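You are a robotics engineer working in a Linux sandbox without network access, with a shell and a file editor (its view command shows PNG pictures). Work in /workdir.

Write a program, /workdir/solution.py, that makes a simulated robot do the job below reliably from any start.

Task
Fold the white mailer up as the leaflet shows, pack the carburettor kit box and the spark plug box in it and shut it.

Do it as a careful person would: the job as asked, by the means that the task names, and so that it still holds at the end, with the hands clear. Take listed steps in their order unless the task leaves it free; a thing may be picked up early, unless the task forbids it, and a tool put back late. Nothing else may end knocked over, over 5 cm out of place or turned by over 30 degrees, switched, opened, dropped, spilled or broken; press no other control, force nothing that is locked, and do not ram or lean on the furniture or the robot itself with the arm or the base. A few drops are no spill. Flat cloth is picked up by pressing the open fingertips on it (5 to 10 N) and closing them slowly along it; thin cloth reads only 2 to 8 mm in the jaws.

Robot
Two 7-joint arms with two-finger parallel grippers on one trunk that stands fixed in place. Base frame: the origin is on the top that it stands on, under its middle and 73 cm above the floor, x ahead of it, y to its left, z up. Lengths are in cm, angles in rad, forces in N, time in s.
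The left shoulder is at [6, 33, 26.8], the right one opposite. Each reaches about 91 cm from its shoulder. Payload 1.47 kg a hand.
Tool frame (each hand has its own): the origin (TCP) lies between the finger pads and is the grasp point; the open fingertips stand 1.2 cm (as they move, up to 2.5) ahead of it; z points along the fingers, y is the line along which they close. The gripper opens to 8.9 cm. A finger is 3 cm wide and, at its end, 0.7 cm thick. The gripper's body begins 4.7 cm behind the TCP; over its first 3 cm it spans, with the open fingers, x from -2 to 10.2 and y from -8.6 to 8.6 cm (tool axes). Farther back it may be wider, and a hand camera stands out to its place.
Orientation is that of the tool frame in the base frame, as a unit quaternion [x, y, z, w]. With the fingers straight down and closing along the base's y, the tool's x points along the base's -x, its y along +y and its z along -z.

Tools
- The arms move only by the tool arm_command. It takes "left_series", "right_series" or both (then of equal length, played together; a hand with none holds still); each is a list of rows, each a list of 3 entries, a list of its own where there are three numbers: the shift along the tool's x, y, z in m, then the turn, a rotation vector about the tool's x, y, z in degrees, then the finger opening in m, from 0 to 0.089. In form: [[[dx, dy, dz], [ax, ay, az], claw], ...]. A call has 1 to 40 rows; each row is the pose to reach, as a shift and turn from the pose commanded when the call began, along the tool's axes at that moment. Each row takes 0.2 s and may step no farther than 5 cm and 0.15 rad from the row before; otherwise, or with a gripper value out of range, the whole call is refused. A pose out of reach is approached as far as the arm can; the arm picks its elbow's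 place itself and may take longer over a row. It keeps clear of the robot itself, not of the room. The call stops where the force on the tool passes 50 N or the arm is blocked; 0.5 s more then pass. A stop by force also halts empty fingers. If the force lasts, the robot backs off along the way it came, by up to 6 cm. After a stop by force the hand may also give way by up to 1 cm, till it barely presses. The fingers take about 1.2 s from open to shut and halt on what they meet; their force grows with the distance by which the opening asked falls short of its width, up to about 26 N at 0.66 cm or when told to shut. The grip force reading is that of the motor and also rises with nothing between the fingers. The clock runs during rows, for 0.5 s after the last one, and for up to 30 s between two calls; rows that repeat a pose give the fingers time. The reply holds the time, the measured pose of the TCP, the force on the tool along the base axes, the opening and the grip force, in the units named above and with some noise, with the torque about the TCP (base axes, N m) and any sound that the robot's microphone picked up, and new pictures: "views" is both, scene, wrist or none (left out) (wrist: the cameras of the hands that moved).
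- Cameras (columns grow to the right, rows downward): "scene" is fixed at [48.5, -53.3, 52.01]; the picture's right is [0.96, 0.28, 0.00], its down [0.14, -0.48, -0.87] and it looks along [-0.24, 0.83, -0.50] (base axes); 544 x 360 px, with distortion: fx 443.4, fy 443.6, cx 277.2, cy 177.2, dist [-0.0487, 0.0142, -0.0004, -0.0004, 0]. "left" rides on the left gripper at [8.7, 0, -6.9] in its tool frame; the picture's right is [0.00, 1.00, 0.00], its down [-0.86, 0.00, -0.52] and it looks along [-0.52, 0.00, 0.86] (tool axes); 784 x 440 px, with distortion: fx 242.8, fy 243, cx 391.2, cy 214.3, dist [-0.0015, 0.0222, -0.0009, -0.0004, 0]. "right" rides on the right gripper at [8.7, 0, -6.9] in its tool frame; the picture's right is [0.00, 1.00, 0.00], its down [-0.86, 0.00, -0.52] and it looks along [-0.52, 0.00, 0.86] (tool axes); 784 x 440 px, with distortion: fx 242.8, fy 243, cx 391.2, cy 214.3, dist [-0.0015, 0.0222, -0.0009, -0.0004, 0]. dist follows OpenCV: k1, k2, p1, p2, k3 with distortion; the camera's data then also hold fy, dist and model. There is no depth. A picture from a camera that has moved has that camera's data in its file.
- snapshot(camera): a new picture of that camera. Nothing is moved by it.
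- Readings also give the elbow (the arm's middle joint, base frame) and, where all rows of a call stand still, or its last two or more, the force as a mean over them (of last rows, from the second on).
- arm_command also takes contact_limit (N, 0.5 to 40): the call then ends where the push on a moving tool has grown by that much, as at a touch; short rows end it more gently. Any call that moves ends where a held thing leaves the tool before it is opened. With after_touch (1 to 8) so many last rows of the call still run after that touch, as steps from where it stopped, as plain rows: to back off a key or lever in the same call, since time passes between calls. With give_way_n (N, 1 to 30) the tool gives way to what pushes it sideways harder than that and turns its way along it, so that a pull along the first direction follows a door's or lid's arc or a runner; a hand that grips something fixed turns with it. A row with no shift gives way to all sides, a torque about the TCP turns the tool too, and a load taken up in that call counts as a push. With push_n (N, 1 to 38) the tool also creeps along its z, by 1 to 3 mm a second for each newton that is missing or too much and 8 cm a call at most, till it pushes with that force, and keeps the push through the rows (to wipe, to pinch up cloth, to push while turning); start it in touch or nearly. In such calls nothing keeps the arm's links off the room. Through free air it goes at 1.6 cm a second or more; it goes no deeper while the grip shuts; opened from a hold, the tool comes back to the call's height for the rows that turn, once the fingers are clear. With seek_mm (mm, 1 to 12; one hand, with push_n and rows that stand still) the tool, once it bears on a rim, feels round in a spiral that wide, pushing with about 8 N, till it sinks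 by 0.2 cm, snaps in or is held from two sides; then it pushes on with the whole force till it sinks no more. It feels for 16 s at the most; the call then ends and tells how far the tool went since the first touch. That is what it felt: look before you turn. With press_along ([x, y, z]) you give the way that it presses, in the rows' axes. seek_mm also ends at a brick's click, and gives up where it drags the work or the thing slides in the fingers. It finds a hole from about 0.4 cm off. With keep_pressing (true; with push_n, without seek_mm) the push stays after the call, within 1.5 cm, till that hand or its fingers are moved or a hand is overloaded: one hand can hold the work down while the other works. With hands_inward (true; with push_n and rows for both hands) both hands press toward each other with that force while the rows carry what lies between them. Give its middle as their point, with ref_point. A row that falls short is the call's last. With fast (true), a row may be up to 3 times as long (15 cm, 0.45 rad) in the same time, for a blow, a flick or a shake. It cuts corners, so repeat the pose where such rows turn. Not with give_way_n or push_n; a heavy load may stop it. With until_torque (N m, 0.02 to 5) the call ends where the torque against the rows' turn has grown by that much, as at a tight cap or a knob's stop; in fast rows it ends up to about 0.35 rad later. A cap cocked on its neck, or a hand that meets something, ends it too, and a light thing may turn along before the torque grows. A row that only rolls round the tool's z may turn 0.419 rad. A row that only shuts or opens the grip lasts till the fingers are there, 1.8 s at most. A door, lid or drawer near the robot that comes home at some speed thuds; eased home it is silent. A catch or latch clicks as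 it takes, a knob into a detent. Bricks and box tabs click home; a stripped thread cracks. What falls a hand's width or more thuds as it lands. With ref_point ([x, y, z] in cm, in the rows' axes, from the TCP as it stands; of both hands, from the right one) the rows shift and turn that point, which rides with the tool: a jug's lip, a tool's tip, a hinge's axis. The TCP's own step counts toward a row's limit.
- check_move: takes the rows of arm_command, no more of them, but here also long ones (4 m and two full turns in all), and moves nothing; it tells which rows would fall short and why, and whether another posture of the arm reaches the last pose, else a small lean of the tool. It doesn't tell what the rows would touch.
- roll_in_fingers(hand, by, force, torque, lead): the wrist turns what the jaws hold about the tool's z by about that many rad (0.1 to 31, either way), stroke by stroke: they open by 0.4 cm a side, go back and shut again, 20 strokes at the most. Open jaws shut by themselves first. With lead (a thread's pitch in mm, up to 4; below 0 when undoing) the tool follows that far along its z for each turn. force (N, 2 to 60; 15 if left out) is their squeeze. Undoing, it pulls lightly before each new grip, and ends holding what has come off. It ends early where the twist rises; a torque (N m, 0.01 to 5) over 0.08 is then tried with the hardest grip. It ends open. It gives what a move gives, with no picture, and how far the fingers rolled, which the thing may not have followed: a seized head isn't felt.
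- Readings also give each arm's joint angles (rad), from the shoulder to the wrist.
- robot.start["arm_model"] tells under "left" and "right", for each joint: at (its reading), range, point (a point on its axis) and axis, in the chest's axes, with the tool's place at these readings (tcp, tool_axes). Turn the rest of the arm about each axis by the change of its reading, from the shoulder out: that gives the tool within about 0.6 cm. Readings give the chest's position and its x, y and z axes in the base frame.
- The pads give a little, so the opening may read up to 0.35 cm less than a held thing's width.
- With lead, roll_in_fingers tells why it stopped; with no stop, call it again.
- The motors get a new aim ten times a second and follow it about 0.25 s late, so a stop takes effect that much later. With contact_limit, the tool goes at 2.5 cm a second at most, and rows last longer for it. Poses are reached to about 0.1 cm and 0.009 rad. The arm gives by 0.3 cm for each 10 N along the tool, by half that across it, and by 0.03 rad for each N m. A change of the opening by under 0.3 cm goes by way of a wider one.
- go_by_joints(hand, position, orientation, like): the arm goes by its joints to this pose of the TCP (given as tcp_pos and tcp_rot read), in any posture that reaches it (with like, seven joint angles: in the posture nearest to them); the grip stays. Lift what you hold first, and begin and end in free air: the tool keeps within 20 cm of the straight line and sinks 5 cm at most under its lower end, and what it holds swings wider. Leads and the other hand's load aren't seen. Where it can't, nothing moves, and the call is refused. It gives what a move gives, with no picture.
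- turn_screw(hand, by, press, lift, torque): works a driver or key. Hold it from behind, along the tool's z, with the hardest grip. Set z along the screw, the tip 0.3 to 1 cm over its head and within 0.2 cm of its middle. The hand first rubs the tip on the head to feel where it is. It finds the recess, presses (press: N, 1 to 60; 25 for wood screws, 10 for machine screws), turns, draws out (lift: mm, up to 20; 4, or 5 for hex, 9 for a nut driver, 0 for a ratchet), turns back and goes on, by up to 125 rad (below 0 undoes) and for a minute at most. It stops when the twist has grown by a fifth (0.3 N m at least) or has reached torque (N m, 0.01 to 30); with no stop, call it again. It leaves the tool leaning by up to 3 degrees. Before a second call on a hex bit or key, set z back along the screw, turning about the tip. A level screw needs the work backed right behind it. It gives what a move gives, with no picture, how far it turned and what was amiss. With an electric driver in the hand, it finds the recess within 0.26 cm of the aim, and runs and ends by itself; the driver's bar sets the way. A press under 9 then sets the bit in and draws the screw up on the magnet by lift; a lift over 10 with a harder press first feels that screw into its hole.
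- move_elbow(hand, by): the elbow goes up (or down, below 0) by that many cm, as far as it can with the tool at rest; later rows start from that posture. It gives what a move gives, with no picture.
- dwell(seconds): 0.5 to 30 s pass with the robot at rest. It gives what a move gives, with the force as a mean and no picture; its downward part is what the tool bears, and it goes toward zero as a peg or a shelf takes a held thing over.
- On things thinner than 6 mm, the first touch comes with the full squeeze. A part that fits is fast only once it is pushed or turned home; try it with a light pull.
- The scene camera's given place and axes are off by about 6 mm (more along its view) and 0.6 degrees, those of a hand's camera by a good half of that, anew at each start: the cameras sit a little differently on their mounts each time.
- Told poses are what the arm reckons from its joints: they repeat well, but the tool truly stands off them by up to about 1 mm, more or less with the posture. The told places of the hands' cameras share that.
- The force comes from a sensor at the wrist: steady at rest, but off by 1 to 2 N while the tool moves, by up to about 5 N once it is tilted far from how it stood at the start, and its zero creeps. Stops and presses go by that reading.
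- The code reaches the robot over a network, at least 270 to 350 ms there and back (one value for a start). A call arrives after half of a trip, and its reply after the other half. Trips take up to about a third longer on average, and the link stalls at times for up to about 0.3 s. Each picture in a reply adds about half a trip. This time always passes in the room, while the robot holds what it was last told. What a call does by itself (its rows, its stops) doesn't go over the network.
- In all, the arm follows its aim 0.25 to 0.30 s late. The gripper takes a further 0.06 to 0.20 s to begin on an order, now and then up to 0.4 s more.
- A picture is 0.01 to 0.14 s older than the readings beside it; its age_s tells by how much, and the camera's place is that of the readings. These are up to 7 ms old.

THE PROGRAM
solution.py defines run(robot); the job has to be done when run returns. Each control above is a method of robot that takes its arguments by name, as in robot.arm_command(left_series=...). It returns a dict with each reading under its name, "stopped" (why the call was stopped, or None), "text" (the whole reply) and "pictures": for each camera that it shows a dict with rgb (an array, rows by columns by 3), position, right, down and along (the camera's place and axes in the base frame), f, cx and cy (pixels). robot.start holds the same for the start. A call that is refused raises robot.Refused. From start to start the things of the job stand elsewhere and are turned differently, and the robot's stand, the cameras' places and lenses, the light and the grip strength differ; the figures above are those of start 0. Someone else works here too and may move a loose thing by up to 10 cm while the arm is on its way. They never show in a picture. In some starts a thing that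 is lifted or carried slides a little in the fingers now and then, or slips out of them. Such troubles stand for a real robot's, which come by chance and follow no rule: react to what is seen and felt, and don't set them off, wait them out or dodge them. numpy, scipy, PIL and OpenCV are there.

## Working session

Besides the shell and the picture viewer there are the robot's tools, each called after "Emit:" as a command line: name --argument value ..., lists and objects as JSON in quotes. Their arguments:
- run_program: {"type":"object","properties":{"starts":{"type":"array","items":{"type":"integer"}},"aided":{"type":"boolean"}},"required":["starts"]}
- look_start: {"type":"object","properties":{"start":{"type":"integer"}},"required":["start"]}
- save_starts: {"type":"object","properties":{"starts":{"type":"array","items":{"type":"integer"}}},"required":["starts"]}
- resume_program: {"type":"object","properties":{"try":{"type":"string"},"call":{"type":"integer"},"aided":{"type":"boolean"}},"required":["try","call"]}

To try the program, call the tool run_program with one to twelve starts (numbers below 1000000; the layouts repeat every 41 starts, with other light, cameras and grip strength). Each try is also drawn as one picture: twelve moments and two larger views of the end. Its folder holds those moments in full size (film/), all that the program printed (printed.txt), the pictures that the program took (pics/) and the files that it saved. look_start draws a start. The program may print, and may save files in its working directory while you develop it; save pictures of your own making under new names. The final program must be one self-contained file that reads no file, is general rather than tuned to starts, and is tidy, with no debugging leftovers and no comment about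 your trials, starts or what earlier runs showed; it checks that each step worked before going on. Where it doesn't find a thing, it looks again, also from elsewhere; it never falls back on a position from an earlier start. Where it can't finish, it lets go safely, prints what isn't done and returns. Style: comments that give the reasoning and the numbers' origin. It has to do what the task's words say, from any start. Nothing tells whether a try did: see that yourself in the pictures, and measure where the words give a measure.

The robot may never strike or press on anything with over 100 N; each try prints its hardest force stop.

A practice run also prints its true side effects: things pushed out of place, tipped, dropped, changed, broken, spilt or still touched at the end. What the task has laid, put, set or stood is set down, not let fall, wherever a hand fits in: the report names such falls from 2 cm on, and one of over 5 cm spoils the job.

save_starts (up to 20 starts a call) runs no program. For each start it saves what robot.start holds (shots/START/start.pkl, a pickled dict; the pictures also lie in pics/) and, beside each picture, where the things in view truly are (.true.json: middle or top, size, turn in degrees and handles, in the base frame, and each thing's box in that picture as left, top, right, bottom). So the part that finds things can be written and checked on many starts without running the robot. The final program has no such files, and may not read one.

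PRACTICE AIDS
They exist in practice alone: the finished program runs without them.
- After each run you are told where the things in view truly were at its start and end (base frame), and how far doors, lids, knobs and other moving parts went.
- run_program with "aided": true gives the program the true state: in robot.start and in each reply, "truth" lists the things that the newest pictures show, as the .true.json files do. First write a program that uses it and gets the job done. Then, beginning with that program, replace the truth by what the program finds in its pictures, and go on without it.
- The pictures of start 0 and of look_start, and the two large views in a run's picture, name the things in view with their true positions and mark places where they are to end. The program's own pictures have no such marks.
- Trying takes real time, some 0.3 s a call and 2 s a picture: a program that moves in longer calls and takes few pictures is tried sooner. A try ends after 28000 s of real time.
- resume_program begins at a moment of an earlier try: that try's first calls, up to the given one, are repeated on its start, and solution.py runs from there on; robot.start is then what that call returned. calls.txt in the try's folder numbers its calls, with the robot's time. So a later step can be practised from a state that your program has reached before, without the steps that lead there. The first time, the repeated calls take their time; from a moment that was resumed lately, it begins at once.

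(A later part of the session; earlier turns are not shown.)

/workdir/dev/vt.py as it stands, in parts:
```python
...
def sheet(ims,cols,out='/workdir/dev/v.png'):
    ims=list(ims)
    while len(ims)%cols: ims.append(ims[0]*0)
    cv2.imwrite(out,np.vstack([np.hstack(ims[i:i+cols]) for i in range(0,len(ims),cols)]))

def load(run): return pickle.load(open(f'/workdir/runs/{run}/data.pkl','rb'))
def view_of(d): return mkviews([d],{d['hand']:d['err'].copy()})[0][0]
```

View /workdir/dev/v.png

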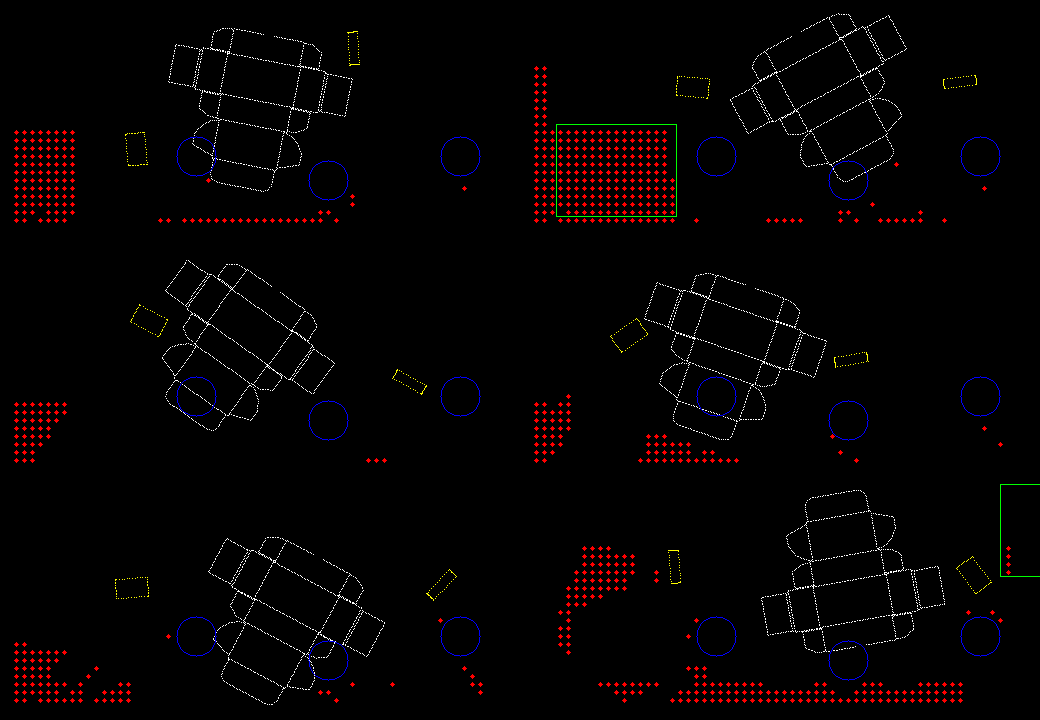

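```bash
cd /workdir/dev && cat > t8.py <<'E'
exec(open('/workdir/dev/vt.py').read())
ims=[]
for run in ['062_start24','062_start32','062_start35']:
    Dd=load(run)[:8]; V=[view_of(d) for d in Dd]
    for v in V[:1]:
        ims+=[cv2.resize(x,None,fx=.75,fy=.75) for x in (v.picture['rgb'][:,:,::-1],cv2.applyColorMap(np.uint8(np.clip((v.warmth+.3)/1.2,0,1)*255),cv2.COLORMAP_JET))]
sheet(ims,2)
E
python t8.py
```

```text
(no output)
```

View /workdir/dev/v.png

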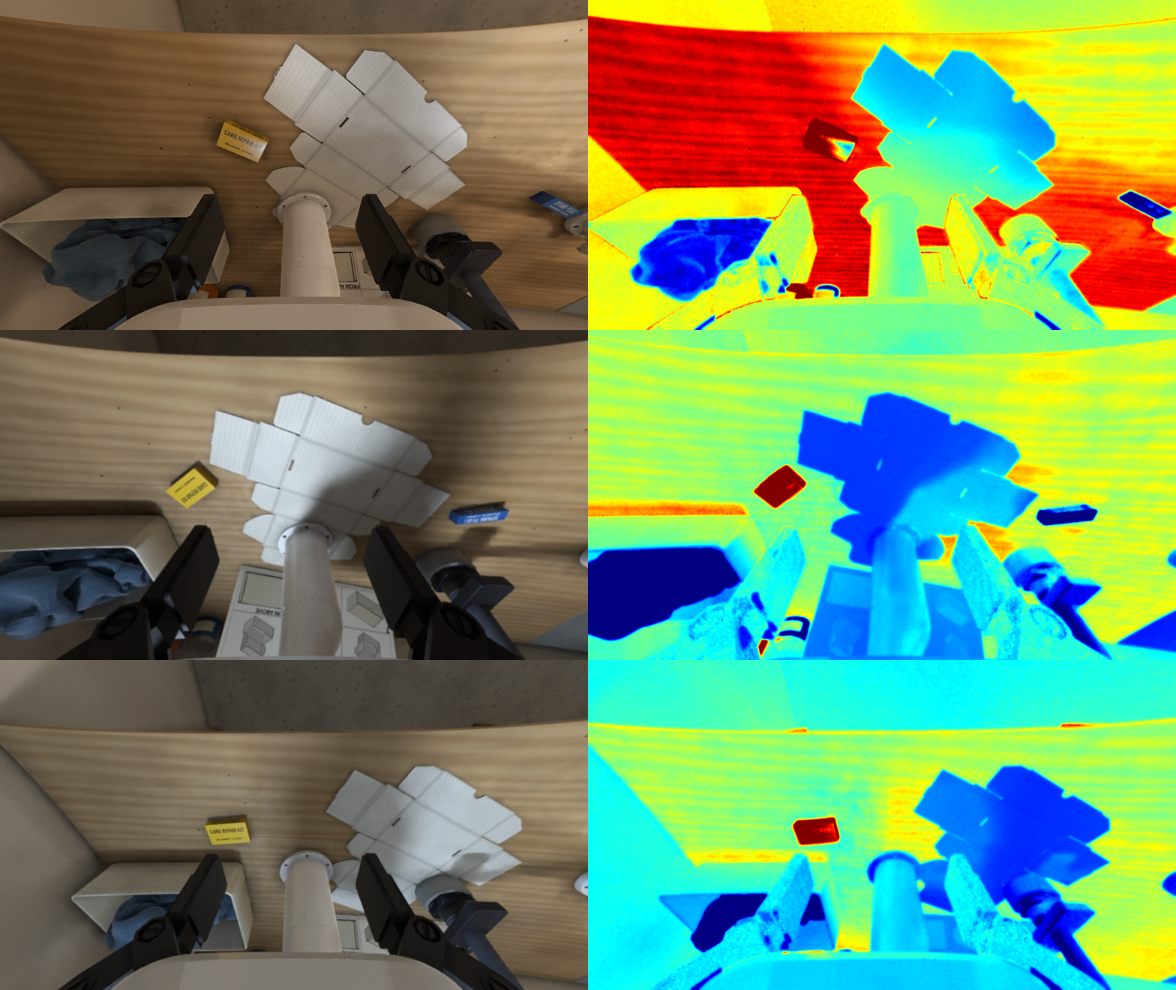

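```bash
cd /workdir; wc -l src/*; cat src/a_head.py src/b_arms.py
```

```text
  158 src/a_head.py
  195 src/b_arms.py
  204 src/c_card.py
  198 src/d_eyes.py
  706 src/f_job.py
   15 src/z_run.py
 1476 total
"""Fold a roll-end mailer, pack two small boxes in it and shut it.

Lengths are in cm, angles in degrees and forces in N unless a name says otherwise.
Places on the mailer are given in its own frame: the origin lies under the middle of its
floor, u points to the front wall, v along that wall and z up.  The left hand works on the
+v side and the right hand on the -v side; `side` is +1 or -1 accordingly.
"""
import itertools
import re
from collections import namedtuple

import cv2
import numpy as np
from scipy.ndimage import map_coordinates
from scipy.spatial.transform import Rotation

LEFT, RIGHT = 'left', 'right'
HAND = {1: LEFT, -1: RIGHT}
SIDE = {LEFT: 1, RIGHT: -1}
X, Y, Z = np.eye(3)


class Failed(Exception):
    """A step did not work."""


def need(ok, why):
    if not ok:
        raise Failed(why)


# ---------------------------------------------------------------- geometry

Pose = namedtuple('Pose', 'p R claw')       # TCP, tool axes, finger opening; None keeps the last
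WAIT = Pose(None, None, None)


def claw(opening):
    return Pose(None, None, opening)


def sin(angle):
    return np.sin(np.radians(angle))


def cos(angle):
    return np.cos(np.radians(angle))


def wrap(angle):
    return (angle + 180) % 360 - 180


def unit(v):
    return np.asarray(v, float) / np.linalg.norm(v)


def units(rows):
    return rows / (np.linalg.norm(rows, axis=-1, keepdims=True) + 1e-9)


def dots(first, second):
    return (first * second).sum(-1)


def rot(axis, angle):
    return Rotation.from_rotvec(unit(axis) * np.radians(angle)).as_matrix()


def slope(angle):
    """The direction that rises by this angle from +u toward +z."""
    return np.array([cos(angle), 0, sin(angle)])


def steps(start, end, most):
    """Even steps of at most this size, without the start."""
    return np.linspace(start, end, int(np.ceil(abs(end - start) / most)) + 1)[1:]


def sided(side, u, v, z):
    return np.array([u, side * v, z], float)


def tool(camera, lean=0, toward=0):
    """Tool axes: fingers down, the camera on the side `camera`, the wrist leaning `toward`."""
    x = np.array([cos(camera), sin(camera), 0])
    return rot([-sin(toward), cos(toward), 0], lean) @ np.column_stack([x, np.cross(-Z, x), -Z])


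def tip_ahead(opening):
    """How far the fingertips stand ahead of the TCP: they swing on 5.5 cm links, from the
    stated 1.2 cm when open to 2.5 cm."""
    return np.sqrt(5.5 ** 2 - (opening / 2 - 0.9) ** 2) - 3.0


def tip_reach(axes, direction):
    """How far the corner of the shut fingertips (3 x 1.3 cm) stands out in a direction."""
    return 1.5 * abs(direction @ axes[:, 0]) + 0.65 * abs(direction @ axes[:, 1])


def backed(pose, distance):
    return pose._replace(p=pose.p - distance * pose.R[:, 2])


def raised(pose, height):
    return pose._replace(p=pose.p + height * Z)


class Frame:
    """A thing's place on the bench; yaw is the direction of its v axis."""

    def __init__(self, x, y, yaw):
        self.o = np.array([x, y, 0.0])
        self.yaw = yaw
        self.R = rot(Z, yaw - 90)

    def world(self, points):
        return self.o + np.asarray(points, float) @ self.R.T

    def local(self, points):
        return (np.asarray(points, float) - self.o) @ self.R

    def pose(self, tips, axes, width=0, opening=None):
        """The pose with the middle of the fingertips, `width` apart, at `tips`.  `opening` is
        what the fingers are told, where that differs from the width because they grip."""
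        axes = self.R @ axes
        return Pose(self.world(tips) - axes[:, 2] * tip_ahead(width), axes,
                    width if opening is None else opening)

    def carried(self, pose, to):
        """Where a pose goes when it rides along with this frame to another."""
        return Pose(to.world(self.local(pose.p)), to.R @ self.R.T @ pose.R, pose.claw)

    def swung(self, pose, pivot, axis, angle):
        """A pose turned about a line of this frame."""
        turn, pivot = rot(self.R @ axis, angle), self.world(pivot)
        return Pose(pivot + turn @ (pose.p - pivot), turn @ pose.R, pose.claw)

    def way_to(self, goal):
        turn = wrap(goal.yaw - self.yaw)
        count = int(max(abs(turn) / 5, np.linalg.norm(goal.o - self.o) / 2)) + 1
        return [Frame(*(self.o + (goal.o - self.o) * f)[:2], self.yaw + turn * f)
                for f in np.linspace(0, 1, count + 1)[1:]]

    def near(self, other, distance, angle):
        return np.linalg.norm(self.o - other.o) < distance and abs(wrap(self.yaw - other.yaw)) < angle


def segment_gaps(a, b, c, d):
    """Distances between the segments a-b and c-d; the arrays broadcast."""
    e, f, w = b - a, d - c, a - c
    ee, ff, ef, ew, fw = dots(e, e) + 1e-9, dots(f, f) + 1e-9, dots(e, f), dots(e, w), dots(f, w)
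    s = np.clip((ef * fw - ew * ff) / (ee * ff - ef * ef + 1e-9), 0, 1)
    t = np.clip((ef * s + fw) / ff, 0, 1)
    s = np.clip((ef * t - ew) / ee, 0, 1)
    return np.linalg.norm(w + s[..., None] * e - t[..., None] * f, axis=-1)


# ---------------------------------------------------------------- the arms

# The robot's body as capsules (end, end, radius), sized from the pictures: the pole between
# the arms with its foot and bracket, and the column under each shoulder.
POLE = [((0, 0, 0), (0, 0, 90), 1.8), ((0, 0, 0), (0, 0, 4), 4.5), ((-7, 0, 11), (5, 0, 11), 2.8)]
COLUMN = {hand: [((6, 33 * side, 0), (6, 33 * side, 27), 5.0), ((6, 33 * side, -4), (6, 33 * side, -3), 7.0)]
          for hand, side in SIDE.items()}
# Each hand waits here, high above its own side of the bench.
HOME = {hand: Pose(np.array([30.0, 36 * side, 24]), tool(0), None) for hand, side in SIDE.items()}


def hand_capsules(pose, with_camera=True):
    tip, half = tip_ahead(pose.claw), pose.claw / 2
    parts = [((0, -2.5, -7.4), (0, 2.5, -7.4), 3.1), ((0, 0, -11), (0, 0, -25), 4.8)]
    if with_camera:
        parts.append(((9.1, 0, -8.1), (6, 0, -10), 2.0))
    for s in (1, -1):
        knuckle = (0, s * (4.6 + 0.76 * half), -4.3 - 0.12 * half ** 2)
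        parts += [((x, s * (half + 0.4), tip - 0.5), (x, s * (half + 0.7), tip - 4.5), 0.9) for x in (-0.8, 0.8)]
        parts += [((0, s * (half + 1), tip - 4.5), knuckle, 1.2), (knuckle, (0, s * 4, -8.5), 1.2)]
    return [(pose.p + pose.R @ a, pose.p + pose.R @ b, r) for a, b, r in parts]


def capsule_gaps(first, second):
    a, b, r = (np.array(column, float) for column in zip(*first))
    c, d, s = (np.array(column, float) for column in zip(*second))
    return segment_gaps(a[:, None], b[:, None], c, d) - r[:, None] - s


class ArmModel:
    """The kinematics that the robot tells, to choose postures and to judge reach."""

    def __init__(self, hand, told, chest):
        self.hand, self.told, self.chest = hand, told, np.array(chest, float)
        self.limits = np.array(told['range'])

    def forward(self, angles):
        """The tool's place and axes, and a point and the direction of each joint's axis."""
        turn, shift, points, axes = np.eye(3), self.chest, [], []
        for axis, point, change in zip(self.told['axis'], self.told['point'], np.asarray(angles) - self.told['at']):
            points.append(turn @ point + shift)
            axes.append(turn @ unit(axis))
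            step = rot(axis, np.degrees(change))
            turn, shift = turn @ step, turn @ (point - step @ point) + shift
        return (turn @ self.told['tcp'] + shift, turn @ np.transpose(self.told['tool_axes']),
                np.array(points), np.array(axes))

    def posture(self, pose, start=None):
        """Joint angles (rad) for a pose, with the elbow up; None where they are not found.
        From the angles `start` the wrist turns on the short way, even past its end."""
        q = start
        if start is None:
            way = pose.p - self.chest - self.told['point'][0]
            q = np.array([np.arctan2(way[1], way[0]) * self.told['axis'][0][2], -0.2, 0, 2.0, 0, 1.3, 0])
            q[6] = max(np.linspace(-3, 3, 13), key=lambda a: np.trace(self.forward([*q[:6], a])[1].T @ pose.R))
        for count in range(60):
            p, R, points, axes = self.forward(q)
            miss = np.r_[(pose.p - p) / 30, Rotation.from_matrix(pose.R @ R.T).as_rotvec()]
            if count > 15 and np.linalg.norm(miss) < 0.003:
                return q if start is not None else np.r_[q[:6], np.radians(wrap(np.degrees(q[6])))]
            jacobian = np.vstack([np.cross(axes, p - points).T / 30, axes.T])
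            inverse = jacobian.T @ np.linalg.inv(jacobian @ jacobian.T + 1e-3 * np.eye(6))
            untwist = -q * [0, 0, 0.3, 0, 0.1, 0, 0]
            step = inverse @ miss + (np.eye(7) - inverse @ jacobian) @ untwist
            q = q + step * min(1, 0.3 / (np.abs(step).max() + 1e-9))
        return None

    def capsules(self, angles):
        p, R, points, _ = self.forward(angles)
        return [(points[1], points[2], 6.0), (points[3], points[4], 5.5), (points[4], p - 24 * R[:, 2], 5.0)]

    def ease(self, *poses, things=()):
        """The margin with which a run of poses is reached, below 0 where it is not: the least
        of the joints' distances from their ends (rad) and the gaps to the body (10 cm as 1).
        The robot keeps its hands some 3 cm off the columns."""
        other, margins, q = COLUMN[HAND[-SIDE[self.hand]]], [], None
        for pose in poses:
            q = self.posture(pose, q)
            if q is None:
                return -1.0
            margins += [(q - self.limits[:, 0]).min(), (self.limits[:, 1] - q).min(),
                        capsule_gaps(self.capsules(q), POLE + other).min() / 10,
                        capsule_gaps(hand_capsules(pose), POLE + list(things)).min() / 10,
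                        (capsule_gaps(hand_capsules(pose), other + COLUMN[self.hand]).min() - 3) / 10]
        return min(margins)


class Arms:
    """Moves the hands along poses in the base frame."""

    def __init__(self, robot):
        self.robot = robot
        self.reading = robot.start
        self.heard = ''
        self.model = {hand: ArmModel(hand, robot.start['arm_model'][hand], robot.start['chest position'])
                      for hand in SIDE}
        self.aim = {hand: self.pose(hand) for hand in SIDE}

    def pose(self, hand):
        return Pose(np.array(self.reading[hand + '_tcp_pos'], float),
                    Rotation.from_quat(self.reading[hand + '_tcp_rot']).as_matrix(), self.opening(hand))

    def opening(self, hand):
        return min(8.9, self.reading[hand + '_opening'])

    def force(self, hand):
        return np.array(self.reading[hand + '_contact_force'], float)

    def capsules(self, looking=None):
        """The whole robot as it stands, less the camera that is looking."""
        parts = list(POLE)
        for hand in SIDE:
            parts += COLUMN[hand] + self.model[hand].capsules(self.reading[hand + '_joint angles'])
            parts += hand_capsules(self.pose(hand), hand != looking)
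        return parts

    def gap_between(self, poses):
        """The room between the two arms, with each hand at its pose."""
        postures = {hand: self.model[hand].posture(pose) for hand, pose in poses.items()}
        if any(q is None for q in postures.values()):
            return -10
        arms = [self.model[hand].capsules(postures[hand]) + hand_capsules(pose) for hand, pose in poses.items()]
        return capsule_gaps(*arms).min()

    def go(self, hand, *poses, step=4.0, **options):
        """Go through the poses, in rows of at most `step` cm.  False if a contact_limit ended it."""
        return self.together({hand: poses}, step, **options)

    def together(self, ways, step=4.0, **options):
        paths = {hand: self.cut(self.aim[hand], poses, step) for hand, poses in ways.items()}
        length = max(map(len, paths.values()))
        paths = {hand: path + path[-1:] * (length - len(path)) for hand, path in paths.items()}
        for first in range(0, length, 40):
            self.reading = self.robot.arm_command(**options, **{
                hand + '_series': self.rows(hand, path[first:first + 40]) for hand, path in paths.items()})
            self.heard += self.reading['text']
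            stopped, arrived = self.reading['stopped'], not self.reading['stopped']
            for hand, path in paths.items():
                self.aim[hand] = aim = path[first:first + 40][-1]
                short = f'{hand} hand out of reach' in self.reading['text'] and np.linalg.norm(self.pose(hand).p - aim.p)
                if stopped or short > 0.2:
                    self.aim[hand] = self.pose(hand)._replace(claw=aim.claw)
                arrived &= short < 1
            if stopped and 'held thing left' in stopped:
                # A flap that slides off a pushing finger gives this stop too.  Go on: the steps
                # check their grips themselves.
                row = first + int(re.search(r'row (\d+)', stopped).group(1))
                return self.together({hand: path[min(row, length) - 1:] for hand, path in paths.items()}, step, **options)
            if stopped and 'as was asked' in stopped:
                return False
            need(arrived, stopped or 'a hand cannot reach its place')
        return True

    def dwell(self, seconds):
        self.reading = self.robot.dwell(seconds=seconds)

    @staticmethod
    def cut(start, poses, step):
        path = []
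        for pose in poses:
            pose = Pose(*(old if new is None else new for old, new in zip(start, pose)))
            turn = Rotation.from_matrix(start.R.T @ pose.R).as_rotvec()
            count = int(np.ceil(max(np.linalg.norm(pose.p - start.p) / step, np.linalg.norm(turn) / 0.13, 1)))
            path += [Pose(start.p + (pose.p - start.p) * f, start.R @ Rotation.from_rotvec(turn * f).as_matrix(), pose.claw)
                     for f in np.linspace(0, 1, count + 1)[1:]]
            start = pose
        return path

    def rows(self, hand, path):
        p, R, _ = self.aim[hand]
        return [[(R.T @ (pose.p - p) / 100).tolist(), Rotation.from_matrix(R.T @ pose.R).as_rotvec(degrees=True).tolist(),
                 float(np.clip(pose.claw / 100, 0, 0.089))] for pose in path]

    def travel(self, hand, pose):
        """Go through free air by the joints.  That also undoes the twist which the elbow and
        the wrist gather over many rows.  Where the robot finds no way, go by the waiting place."""
        if not self.by_joints(hand, pose):
            need(self.by_joints(hand, HOME[hand]) and self.by_joints(hand, pose),
                 f'the {hand} hand cannot go to {np.round(pose.p)}')
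        if pose.claw not in (None, self.aim[hand].claw):
            self.go(hand, claw(pose.claw))

    def by_joints(self, hand, pose):
        q = self.model[hand].posture(pose)
        try:
            self.reading = self.robot.go_by_joints(hand=hand, position=pose.p.tolist(), like=None if q is None else q.tolist(),
                                                   orientation=Rotation.from_matrix(pose.R).as_quat().tolist())
        except self.robot.Refused:
            return False
        stopped = self.reading['stopped']
        self.aim[hand] = (self.pose(hand) if stopped else pose)._replace(claw=self.aim[hand].claw)
        need(not stopped, f'the {hand} hand met something on its way')
        return True
```

```bash
cd /workdir; cat src/c_card.py src/d_eyes.py
```

```text
# ---------------------------------------------------------------- the things' shapes

# Measured on the flat blank.  The card is 0.3 thick and folds about its middle.
CARD = 0.15                                 # half the thickness
HALF_DEPTH, HALF_WIDTH, HEIGHT = 5.15, 9.3, 6.3
LID_DEPTH, WING_HINGE, EAR_HINGE = 9.95, 8.2, 8.95

Panel = namedtuple('Panel', 'parent outline')       # the outline begins with the hinge


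def make_panels():
    def strip(near, far, half):
        return [(near, -half), (near, half), (far, half), (far, -half)]

    panels = {'floor': Panel(None, strip(-HALF_DEPTH, HALF_DEPTH, HALF_WIDTH)),
              'front': Panel('floor', strip(HALF_DEPTH, 11.45, EAR_HINGE)),
              'back': Panel('floor', strip(-HALF_DEPTH, -11.45, EAR_HINGE)),
              'lid': Panel('back', strip(-11.45, -21.4, WING_HINGE)),
              'tuck': Panel('lid', [(-21.4, -7.75), (-21.4, 7.75), (-25.2, 7.75), (-26.55, 7.15), (-27.1, 5.8),
                                    (-27.1, -5.8), (-26.55, -7.15), (-25.2, -7.75)])}
    ear = [(11.3, EAR_HINGE), (5.5, EAR_HINGE), (5.5, 13.75), (9.6, 13.75), (11.15, 11.25)]
    one_side = {'front ear': ('front', ear),
                'back ear': ('back', [(-u, v) for u, v in ear]),
                'wing': ('lid', [(-20.8, WING_HINGE), (-11.7, WING_HINGE), (-12.15, 10.05), (-13.55, 12),
                                 (-16.05, 13.6), (-18.9, 13.6)]),
                'outer': ('floor', [(u, v) for v, u in strip(HALF_WIDTH, 15.6, 5.27)]),
                'top': ('outer', [(u, v) for v, u in strip(15.6, 16.25, 4.9)]),
                'inner': ('top', [(u, v) for v, u in strip(16.25, 22.45, 4.77)])}
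    for side in HAND:
        for name, (parent, outline) in one_side.items():
            panels[name, side] = Panel(parent if parent in panels else (parent, side), [(u, side * v) for u, v in outline])
    return {name: Panel(parent, np.array([(u, v, CARD) for u, v in outline])) for name, (parent, outline) in panels.items()}


PANELS = make_panels()


def inward_normals(outline):
    normals = np.cross(Z, np.roll(outline, -1, 0) - outline)
    normals /= np.linalg.norm(normals, axis=1)[:, None]
    return normals * np.sign((outline.mean(0) - outline[0]) @ normals[0])


def folded(folds):
    """Each panel's turn and shift in the mailer's frame, for fold angles by panel name."""
    placed = {'floor': (np.eye(3), np.zeros(3))}
    for name, (parent, outline) in list(PANELS.items())[1:]:
        turn, shift = placed[parent]
        if folds.get(name):
            bend = rot(np.cross(inward_normals(outline)[0], Z), folds[name])
            turn, shift = turn @ bend, turn @ (outline[0] - bend @ outline[0]) + shift
        placed[name] = turn, shift
    return tuple(np.array(column) for column in zip(*placed.values()))


def make_edges():
    """Points every 0.4 cm on the flat blank's cut edges and creases: the panel's number, the
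    place, the direction into the panel, and for a crease the number of the panel beyond."""
    names, rows = list(PANELS), []
    hinges = np.array([panel.outline[:2] for panel in list(PANELS.values())[1:]])
    for number, (parent, outline) in enumerate(PANELS.values()):
        for corner, (a, b, inward) in enumerate(zip(outline, np.roll(outline, -1, 0), inward_normals(outline))):
            count = int(np.linalg.norm(b - a) / 0.4)
            for point in a + (b - a) * (np.arange(count)[:, None] + 0.5) / count:
                if parent and corner == 0:
                    rows.append((number, point, inward, names.index(parent)))
                elif segment_gaps(point, point, hinges[:, 0], hinges[:, 1]).min() > 0.1:
                    in_notch = point[0] > 11.4 and abs(point[1]) < 1.1
                    rows += [] if in_notch else [(number, point, inward, -1)]
    return tuple(np.array(column) for column in zip(*rows))


EDGE_PANEL, EDGE_POINT, EDGE_INWARD, EDGE_BEYOND = make_edges()


def turned(turns, vectors):
    return np.einsum('nij,nj->ni', turns, vectors)


class Mailer(Frame):
    """Where the mailer is and how it is folded.  `support` is the share of its edges that a
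    picture showed where they should be."""

    def __init__(self, x, y, yaw, folds):
        super().__init__(x, y, yaw)
        self.folds, self.support = dict(folds), 0.0

    def at(self, frame, folds=()):
        return Mailer(*frame.o[:2], frame.yaw, {**self.folds, **dict(folds)})

    def changed(self, change, loose=()):
        return self.at(Frame(*self.o[:2] + change[:2], self.yaw + change[2]),
                       {name: self.folds.get(name, 0) + by for name, by in zip(loose, change[3:])})

    def panel(self, name):
        """The turn and shift that take a panel from the flat blank to its place in this frame."""
        turns, shifts = folded(self.folds)
        number = list(PANELS).index(name)
        return turns[number], shifts[number]

    def point_on(self, name, flat_point):
        turn, shift = self.panel(name)
        return turn @ flat_point + shift

    def pinch(self, name, flat_tips, flat_axes, opening=0):
        """The pose that has a panel between the fingers; the grip is given on the flat blank."""
        return self.pose(self.point_on(name, flat_tips), self.panel(name)[0] @ flat_axes, max(opening, 2 * CARD), opening)

    def riding(self, name, pose, to):
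        """Where a hand that holds a panel goes when the mailer is moved and folded as `to`."""
        (turn, shift), (new_turn, new_shift) = self.panel(name), to.panel(name)
        change = new_turn @ turn.T
        return Pose(to.world(change @ (self.local(pose.p) - shift) + new_shift), to.R @ change @ self.R.T @ pose.R, pose.claw)

    def bent(self, folds):
        return self.at(self, folds)

    def edges(self):
        turns, shifts = folded(self.folds)
        return turned(turns[EDGE_PANEL], EDGE_POINT) + shifts[EDGE_PANEL]

    def edges_seen_from(self, eye):
        """The edges that show: their numbers, the offset from the card's middle to the line
        that is seen, the direction across that line toward the card, and whether the card
        ends there (else it is a ridge between two faces)."""
        turns, shifts = folded(self.folds)
        points = self.edges()
        inward, normal = turned(turns[EDGE_PANEL], EDGE_INWARD), turns[EDGE_PANEL][:, :, 2]
        beyond = turned(turns[EDGE_BEYOND], -EDGE_INWARD)
        ray = units(self.local(eye) - points)
        across = units(np.cross(ray, np.cross(normal, inward)))
        across *= np.sign(dots(across, inward))[:, None]

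        crease = EDGE_BEYOND >= 0
        rim = crease & (dots(across, beyond) > 0)
        face = np.where(crease[:, None], units(inward + beyond), normal)
        offset = CARD * np.where(rim[:, None], -across, face * np.sign(dots(face, ray))[:, None])
        shows = np.where(crease, dots(inward, beyond) > -cos(30), dots(across, inward) > 0.15)
        shows &= ~self.hides(points + offset, ray)
        return np.flatnonzero(shows), offset[shows], across[shows], (~crease | rim)[shows]

    def hides(self, points, rays):
        """Whether a panel lies on the rays from these points (in the mailer's frame)."""
        hidden = np.zeros(len(points), bool)
        for turn, shift, panel in zip(*folded(self.folds), PANELS.values()):
            start, way = (points - shift) @ turn, rays @ turn
            run = (CARD - start[:, 2]) / (way[:, 2] + 1e-9)
            normals = inward_normals(panel.outline)
            inside = ((start + run[:, None] * way) @ normals.T - dots(panel.outline, normals)).min(1)
            hidden |= (run > 0.2) & (inside > -0.1)
        return hidden

    @staticmethod
    def tint(view):
        """The card is hardly ever as warm in colour as the bench, and mostly brighter."""
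        return -view.warmth / 0.4 + 0.3 * view.light


# The two things to pack, as measured: length, width and height, and which way their colour
# differs from the bench's.
Kind = namedtuple('Kind', 'name size warm')
CARBURETTOR_KIT = Kind('carburettor kit box', (8.0, 4.8, 1.8), 1)
SPARK_PLUG = Kind('spark plug box', (8.2, 2.4, 2.1), -1)


class Carton(Frame):
    """A small box lying flat, with its length along u."""

    def __init__(self, x, y, yaw, kind, lift=0.0):
        super().__init__(x, y, yaw)
        self.kind, self.lift, self.support = kind, lift, 0.0
        self.length, self.width, self.height = kind.size
        along = np.linspace(-0.9, 0.9, 12)[:, None]
        self.faces = np.repeat([(a * first, b * second) for first, second in ((Y, Z), (X, Z), (X, Y))
                                for a in (1, -1) for b in (1, -1)], len(along), 0)
        self.way = np.cross(self.faces[:, 0], self.faces[:, 1])
        self.unit_points = self.faces.sum(1) + self.way * np.tile(along, (12, 1))

    def at(self, frame):
        return Carton(*frame.o[:2], frame.yaw, self.kind, self.lift)

    def changed(self, change, loose=()):
        return self.at(Frame(*self.o[:2] + change[:2], self.yaw + change[2]))

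    def edges(self):
        return (self.unit_points + Z) * self.kind.size / 2 + self.lift * Z

    def edges_seen_from(self, eye):
        ray = units(self.local(eye) - self.edges())
        shows = np.flatnonzero(np.maximum(dots(ray, self.faces[:, 0]), dots(ray, self.faces[:, 1])) > 0)
        across = units(np.cross(ray, self.way))
        across *= -np.sign(dots(across, self.faces.sum(1)))[:, None]
        ends = dots(ray, self.faces[:, 0]) * dots(ray, self.faces[:, 1]) < 0
        return shows, np.zeros((len(shows), 3)), across[shows], ends[shows]

    def gaps(self, points):
        """How far points on the bench are from its footprint."""
        outside = np.abs(self.local(points)[:, :2]) - np.array(self.kind.size[:2]) / 2
        return np.linalg.norm(np.maximum(outside, 0), axis=1)

    def tint(self, view):
        return self.kind.warm * view.warmth / 0.6


# ---------------------------------------------------------------- seeing

class View:
    """A hand camera's picture.  `error` is how the camera truly sits off its told place:
    a shift (cm) and a turn (degrees) along its own axes."""

    def __init__(self, hand, picture, robot_parts, error):
        self.hand, self.picture, self.error = hand, picture, error
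        self.parts = [np.array(column, float) for column in zip(*robot_parts)]
        self.told_axes = np.column_stack([picture['right'], picture['down'], picture['along']])
        # Logarithms make an edge as strong in the shade as in the light.
        colour = np.log(picture['rgb'].astype(np.float32) + 8)
        self.light = cv2.GaussianBlur(colour.mean(2), (0, 0), 0.7)
        self.warmth = cv2.GaussianBlur(colour[:, :, 0] - colour[:, :, 2], (0, 0), 0.9)
        self.bench_warmth = np.median(np.r_[self.warmth[self.warmth > 0.3], 0.7])

    @property
    def eye(self):
        return self.picture['position'] + self.told_axes @ self.error[:3]

    def project(self, points, error=None):
        error = self.error if error is None else error
        seen = ((points - self.picture['position']) @ self.told_axes - error[:3]) \
            @ Rotation.from_rotvec(error[3:], degrees=True).as_matrix()
        depth = np.maximum(seen[..., 2], 0.1)
        x, y = np.clip(seen[..., 0] / depth, -2, 2), np.clip(seen[..., 1] / depth, -2, 2)
        k1, k2, p1, p2, k3 = self.picture['dist']
        r2 = x * x + y * y
        bulge = 1 + r2 * (k1 + r2 * (k2 + r2 * k3))
        return np.stack([self.picture['cx'] + self.picture['f'] * (x * bulge + 2 * p1 * x * y + p2 * (r2 + 2 * x * x)),
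                         self.picture['cy'] + self.picture['fy'] * (y * bulge + 2 * p2 * x * y + p1 * (r2 + 2 * y * y))], -1)

    def point_at(self, pixel, height):
        """Roughly where a pixel's ray comes down to a height."""
        x, y = (np.array(pixel) - [self.picture['cx'], self.picture['cy']]) / self.picture['f']
        ray = self.told_axes @ [*np.array([x, y]) / (1 + self.picture['dist'][1] * (x * x + y * y) ** 2 * 0.8), 1]
        return self.eye + ray * (height - self.eye[2]) / min(ray[2], -0.01)

    def inside(self, pixels):
        return ((pixels > 3) & (pixels < np.array(self.light.shape[::-1]) - 4)).all(-1)

    def sees(self, points):
        """Whether the points are in the picture with no part of the robot before them."""
        a, b, radius = self.parts
        return self.inside(self.project(points)) & (segment_gaps(points[:, None], self.eye, a, b) > radius).all(1)

    @staticmethod
    def sample(image, pixels):
        return map_coordinates(image, [pixels[..., 1], pixels[..., 0]], order=1, mode='nearest')


def search_places(views, thing, reach, turn, pitch):
    """The three likeliest places on a grid within `reach` cm and `turn` degrees: there, pairs
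    of points astride the thing's outline differ most in the thing's own tint."""
    shifts = np.arange(-reach, reach + 0.01, pitch)
    shifts = np.stack(np.meshgrid(shifts, shifts, [0.0]), -1).reshape(-1, 1, 3)
    turn_pitch = np.degrees(pitch / np.linalg.norm(thing.edges()[:, :2], axis=1).max()) * 1.3
    yaws = thing.yaw + np.linspace(-turn, turn, 2 * int(np.ceil(turn / turn_pitch)) + 1)
    scores = np.zeros((len(yaws), len(shifts)))
    for view in views:
        tint = thing.tint(view)
        for row, yaw in enumerate(yaws):
            turned_thing = thing.changed([0, 0, yaw - thing.yaw])
            numbers, offset, across, ends = turned_thing.edges_seen_from(view.eye)
            keep = np.flatnonzero(ends)[::int(3 * pitch) + 1]
            points = (thing.edges()[numbers] + offset)[keep]
            inner, outer = (view.project(turned_thing.world(points + s * pitch * across[keep]) + shifts) for s in (0.8, -0.8))
            step = np.clip(view.sample(tint, inner) - view.sample(tint, outer), -0.5, 1)
            scores[row] += (step * view.inside(inner) * view.inside(outer)).sum(1)
    found = []
    for index in np.argsort(-scores, axis=None)[:200]:
        row, column = np.unravel_index(index, scores.shape)
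        place = thing.changed([*shifts[column, 0, :2], yaws[row] - thing.yaw])
        if len(found) < 3 and not any(place.near(other, 2.1 * pitch, 2.1 * turn_pitch) for other in found):
            found.append(place)
    return found


def match_edges(view, thing, window):
    """Look across each edge that should show, `window` cm either way, for its line in the
    picture.  Gives the edges, the lines' normals (cm per px), the misses (cm) and weights."""
    numbers, offset, across, ends = thing.edges_seen_from(view.eye)
    points = thing.world(thing.edges()[numbers] + offset)
    keep = view.sees(points)
    numbers, offset, across, ends, points = (column[keep] for column in (numbers, offset, across @ thing.R.T, ends, points))
    pixels = view.project(points)
    along = units(view.project(points + 0.1 * np.cross(across, units(points - view.eye))) - pixels)
    normal = (view.project(points + 0.1 * across) - pixels) / 0.1
    normal -= along * dots(normal, along)[:, None]
    scale = np.linalg.norm(normal, axis=1)[:, None] + 1e-9
    normal /= scale

    span = np.maximum(window * scale, 2.5)
    grid = np.linspace(-1, 1, 21)
    line = pixels[:, None] + (span * grid)[..., None] * normal[:, None]
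    half = (np.maximum(1.0, span / 12) * normal)[:, None]
    light, warmth = (np.mean([view.sample(image, line + half + k * along[:, None])
                              - view.sample(image, line - half + k * along[:, None]) for k in (-2, 0, 2)], 0)
                     for image in (view.light, view.warmth))
    if isinstance(thing, Mailer):
        # The card's brown cut face lies beside its edge: prefer the step toward white.
        light, warmth = np.where(ends[:, None], [np.maximum(light, -0.5 * light), np.minimum(warmth, 0)], [light, 0 * warmth])
    strength = np.hypot(light, 1.5 * warmth)
    peaks = (strength[:, 1:-1] >= strength[:, :-2]) & (strength[:, 1:-1] >= strength[:, 2:])
    merit = peaks * strength[:, 1:-1] / (strength[:, 1:-1] + 0.1) * np.exp(-grid[1:-1] ** 2 / 2)
    best, row = merit.argmax(1) + 1, np.arange(len(points))
    before, top, after = (strength[row, best + k] for k in (-1, 0, 1))
    peak = grid[best] + 0.05 * np.clip((after - before) / (2 * top - before - after + 1e-9), -1, 1)
    weight = merit.any(1) * top ** 2 / (top ** 2 + 0.07 ** 2)
    return numbers, offset, normal / scale, peak * (span / scale)[:, 0], weight


def refine(views, thing, loose=(), calibrate=False, widest=1.0):
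    """Fit the place and the `loose` folds to the pictures' edges, in ever narrower windows.
    With `calibrate` the cameras' errors are fitted too, in place."""
    errors = {view.hand: view.error for view in views} if calibrate else {}
    own = 3 + len(loose)
    # The cameras' errors are expected to be about 0.4 cm and 0.4 degrees, as told.
    spread = np.r_[1, 1, 5, [8] * len(loose), [0.4] * 6 * len(errors)]
    for window in np.geomspace(widest, 0.15, 8):
        shapes = [thing] + [thing.changed(change, loose) for change in 0.1 * np.eye(own)]
        shapes = [(shape, shape.edges()) for shape in shapes]
        jacobian, misses, weights = [], [], []
        for view in views:
            numbers, offset, normal, miss, weight = match_edges(view, thing, window)
            points = [shape.world(edges[numbers] + offset) for shape, edges in shapes]
            moved = [view.project(p) for p in points[1:]]
            moved += [view.project(points[0], view.error + change * (hand == view.hand))
                      for hand in errors for change in 0.1 * np.eye(6)]
            jacobian.append(dots(np.array(moved) - view.project(points[0]), normal).T / 0.1)
            misses.append(miss)
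            weights.append(weight)
        jacobian, misses, weights = map(np.concatenate, (jacobian, misses, weights))
        change, so_far = np.zeros(len(spread)), np.concatenate([np.zeros(own), *errors.values()])
        for _ in range(5):
            # Neighbouring points share their errors, so each counts as if good to 0.3 cm only.
            trust = weights / (1 + ((misses - jacobian @ change) / (0.35 * window)) ** 2) / 0.3 ** 2
            change = np.linalg.solve((jacobian.T * trust) @ jacobian + np.diag(spread ** -2.0),
                                     jacobian.T @ (trust * misses) - so_far / spread ** 2)
        thing = thing.changed(change[:own], loose)
        for error, by in zip(errors.values(), change[own:].reshape(-1, 6)):
            error += by
    thing.support = (weights * (np.abs(misses - jacobian @ change) < 0.12)).sum() / max(len(weights), 60)
    return thing


def coloured(view, kind):
    """The pixels that have a carton's colour: far yellower than the bench, or blue."""
    if kind.warm < 0:
        return view.warmth < -0.5
    return view.warmth > view.bench_warmth + 0.55


def carton_guesses(view, kind):
    """Places about each patch of a carton's colour.  Where its top glares, a patch is one side only."""
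    mask = cv2.morphologyEx(np.uint8(coloured(view, kind)), cv2.MORPH_CLOSE, np.ones((5, 5)))
    _, _, stats, middles = cv2.connectedComponentsWithStats(mask)
    for area, middle in zip(stats[1:, cv2.CC_STAT_AREA], middles[1:]):
        place = view.point_at(middle, 1.4)
        # The area that its top would cover, seen squarely from this far along the view.
        depth = (place - view.eye) @ view.picture['along']
        share = area / (kind.size[0] * kind.size[1] * (view.picture['f'] / depth) ** 2)
        if 0.12 < share < 4 and -8 < place[0] < 55 and abs(place[1]) < 78:
            yield from search_places([view], Carton(*place[:2], 0, kind), 4.4, 90, 0.4)


def find_carton(views, kind, expected=None):
    """The best fit of a carton, or None."""
    found = []
    for view in views:
        mask = np.float32(coloured(view, kind))
        for guess in itertools.chain([expected] if expected else [], carton_guesses(view, kind)):
            carton = refine([view], guess, widest=0.6)
            corners = carton.edges()[carton.unit_points[:, 2] == 1]
            top, around = carton.world(corners * [0.8, 0.7, 1]), carton.world(corners * [1.5, 2.5, 1])
            inner, outer = (view.sample(mask, view.project(points)).mean() for points in (top, around))
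            # A blue tray or shirt is as blue around such a place as on it.
            if carton.support > 0.6 and outer < 0.35 and view.sees(top).mean() > 0.7:
                found.append((carton.support + 0.2 * inner - 0.006 * np.linalg.norm(carton.o - view.eye), carton))
                if guess is expected and carton.support > 0.8:
                    return carton
    return max(found, key=lambda entry: entry[0])[1] if found else None


def find_clutter(views, mailer, cartons):
    """Spots beside and behind the work where the pictures show something other than bare bench."""
    spots = np.stack(np.meshgrid(np.arange(-10, 29, 2.0), np.arange(-40, 79, 2.0), [0.0]), -1).reshape(-1, 3)
    seen, bare = np.zeros((2, len(spots)), bool)
    for view in views:
        shows = view.sees(spots)
        seen |= shows
        bare |= shows & (view.sample(view.warmth, view.project(spots)) > 0.62 * view.bench_warmth)
    for shift in (0 * X, X, Y, -X, -Y):
        bare |= mailer.hides(mailer.local(spots) + 1.5 * shift - Z, np.tile(Z, (len(spots), 1)))
    for carton in cartons:
        bare |= carton.gaps(spots) < 3.5
    return spots[seen & ~bare]
```

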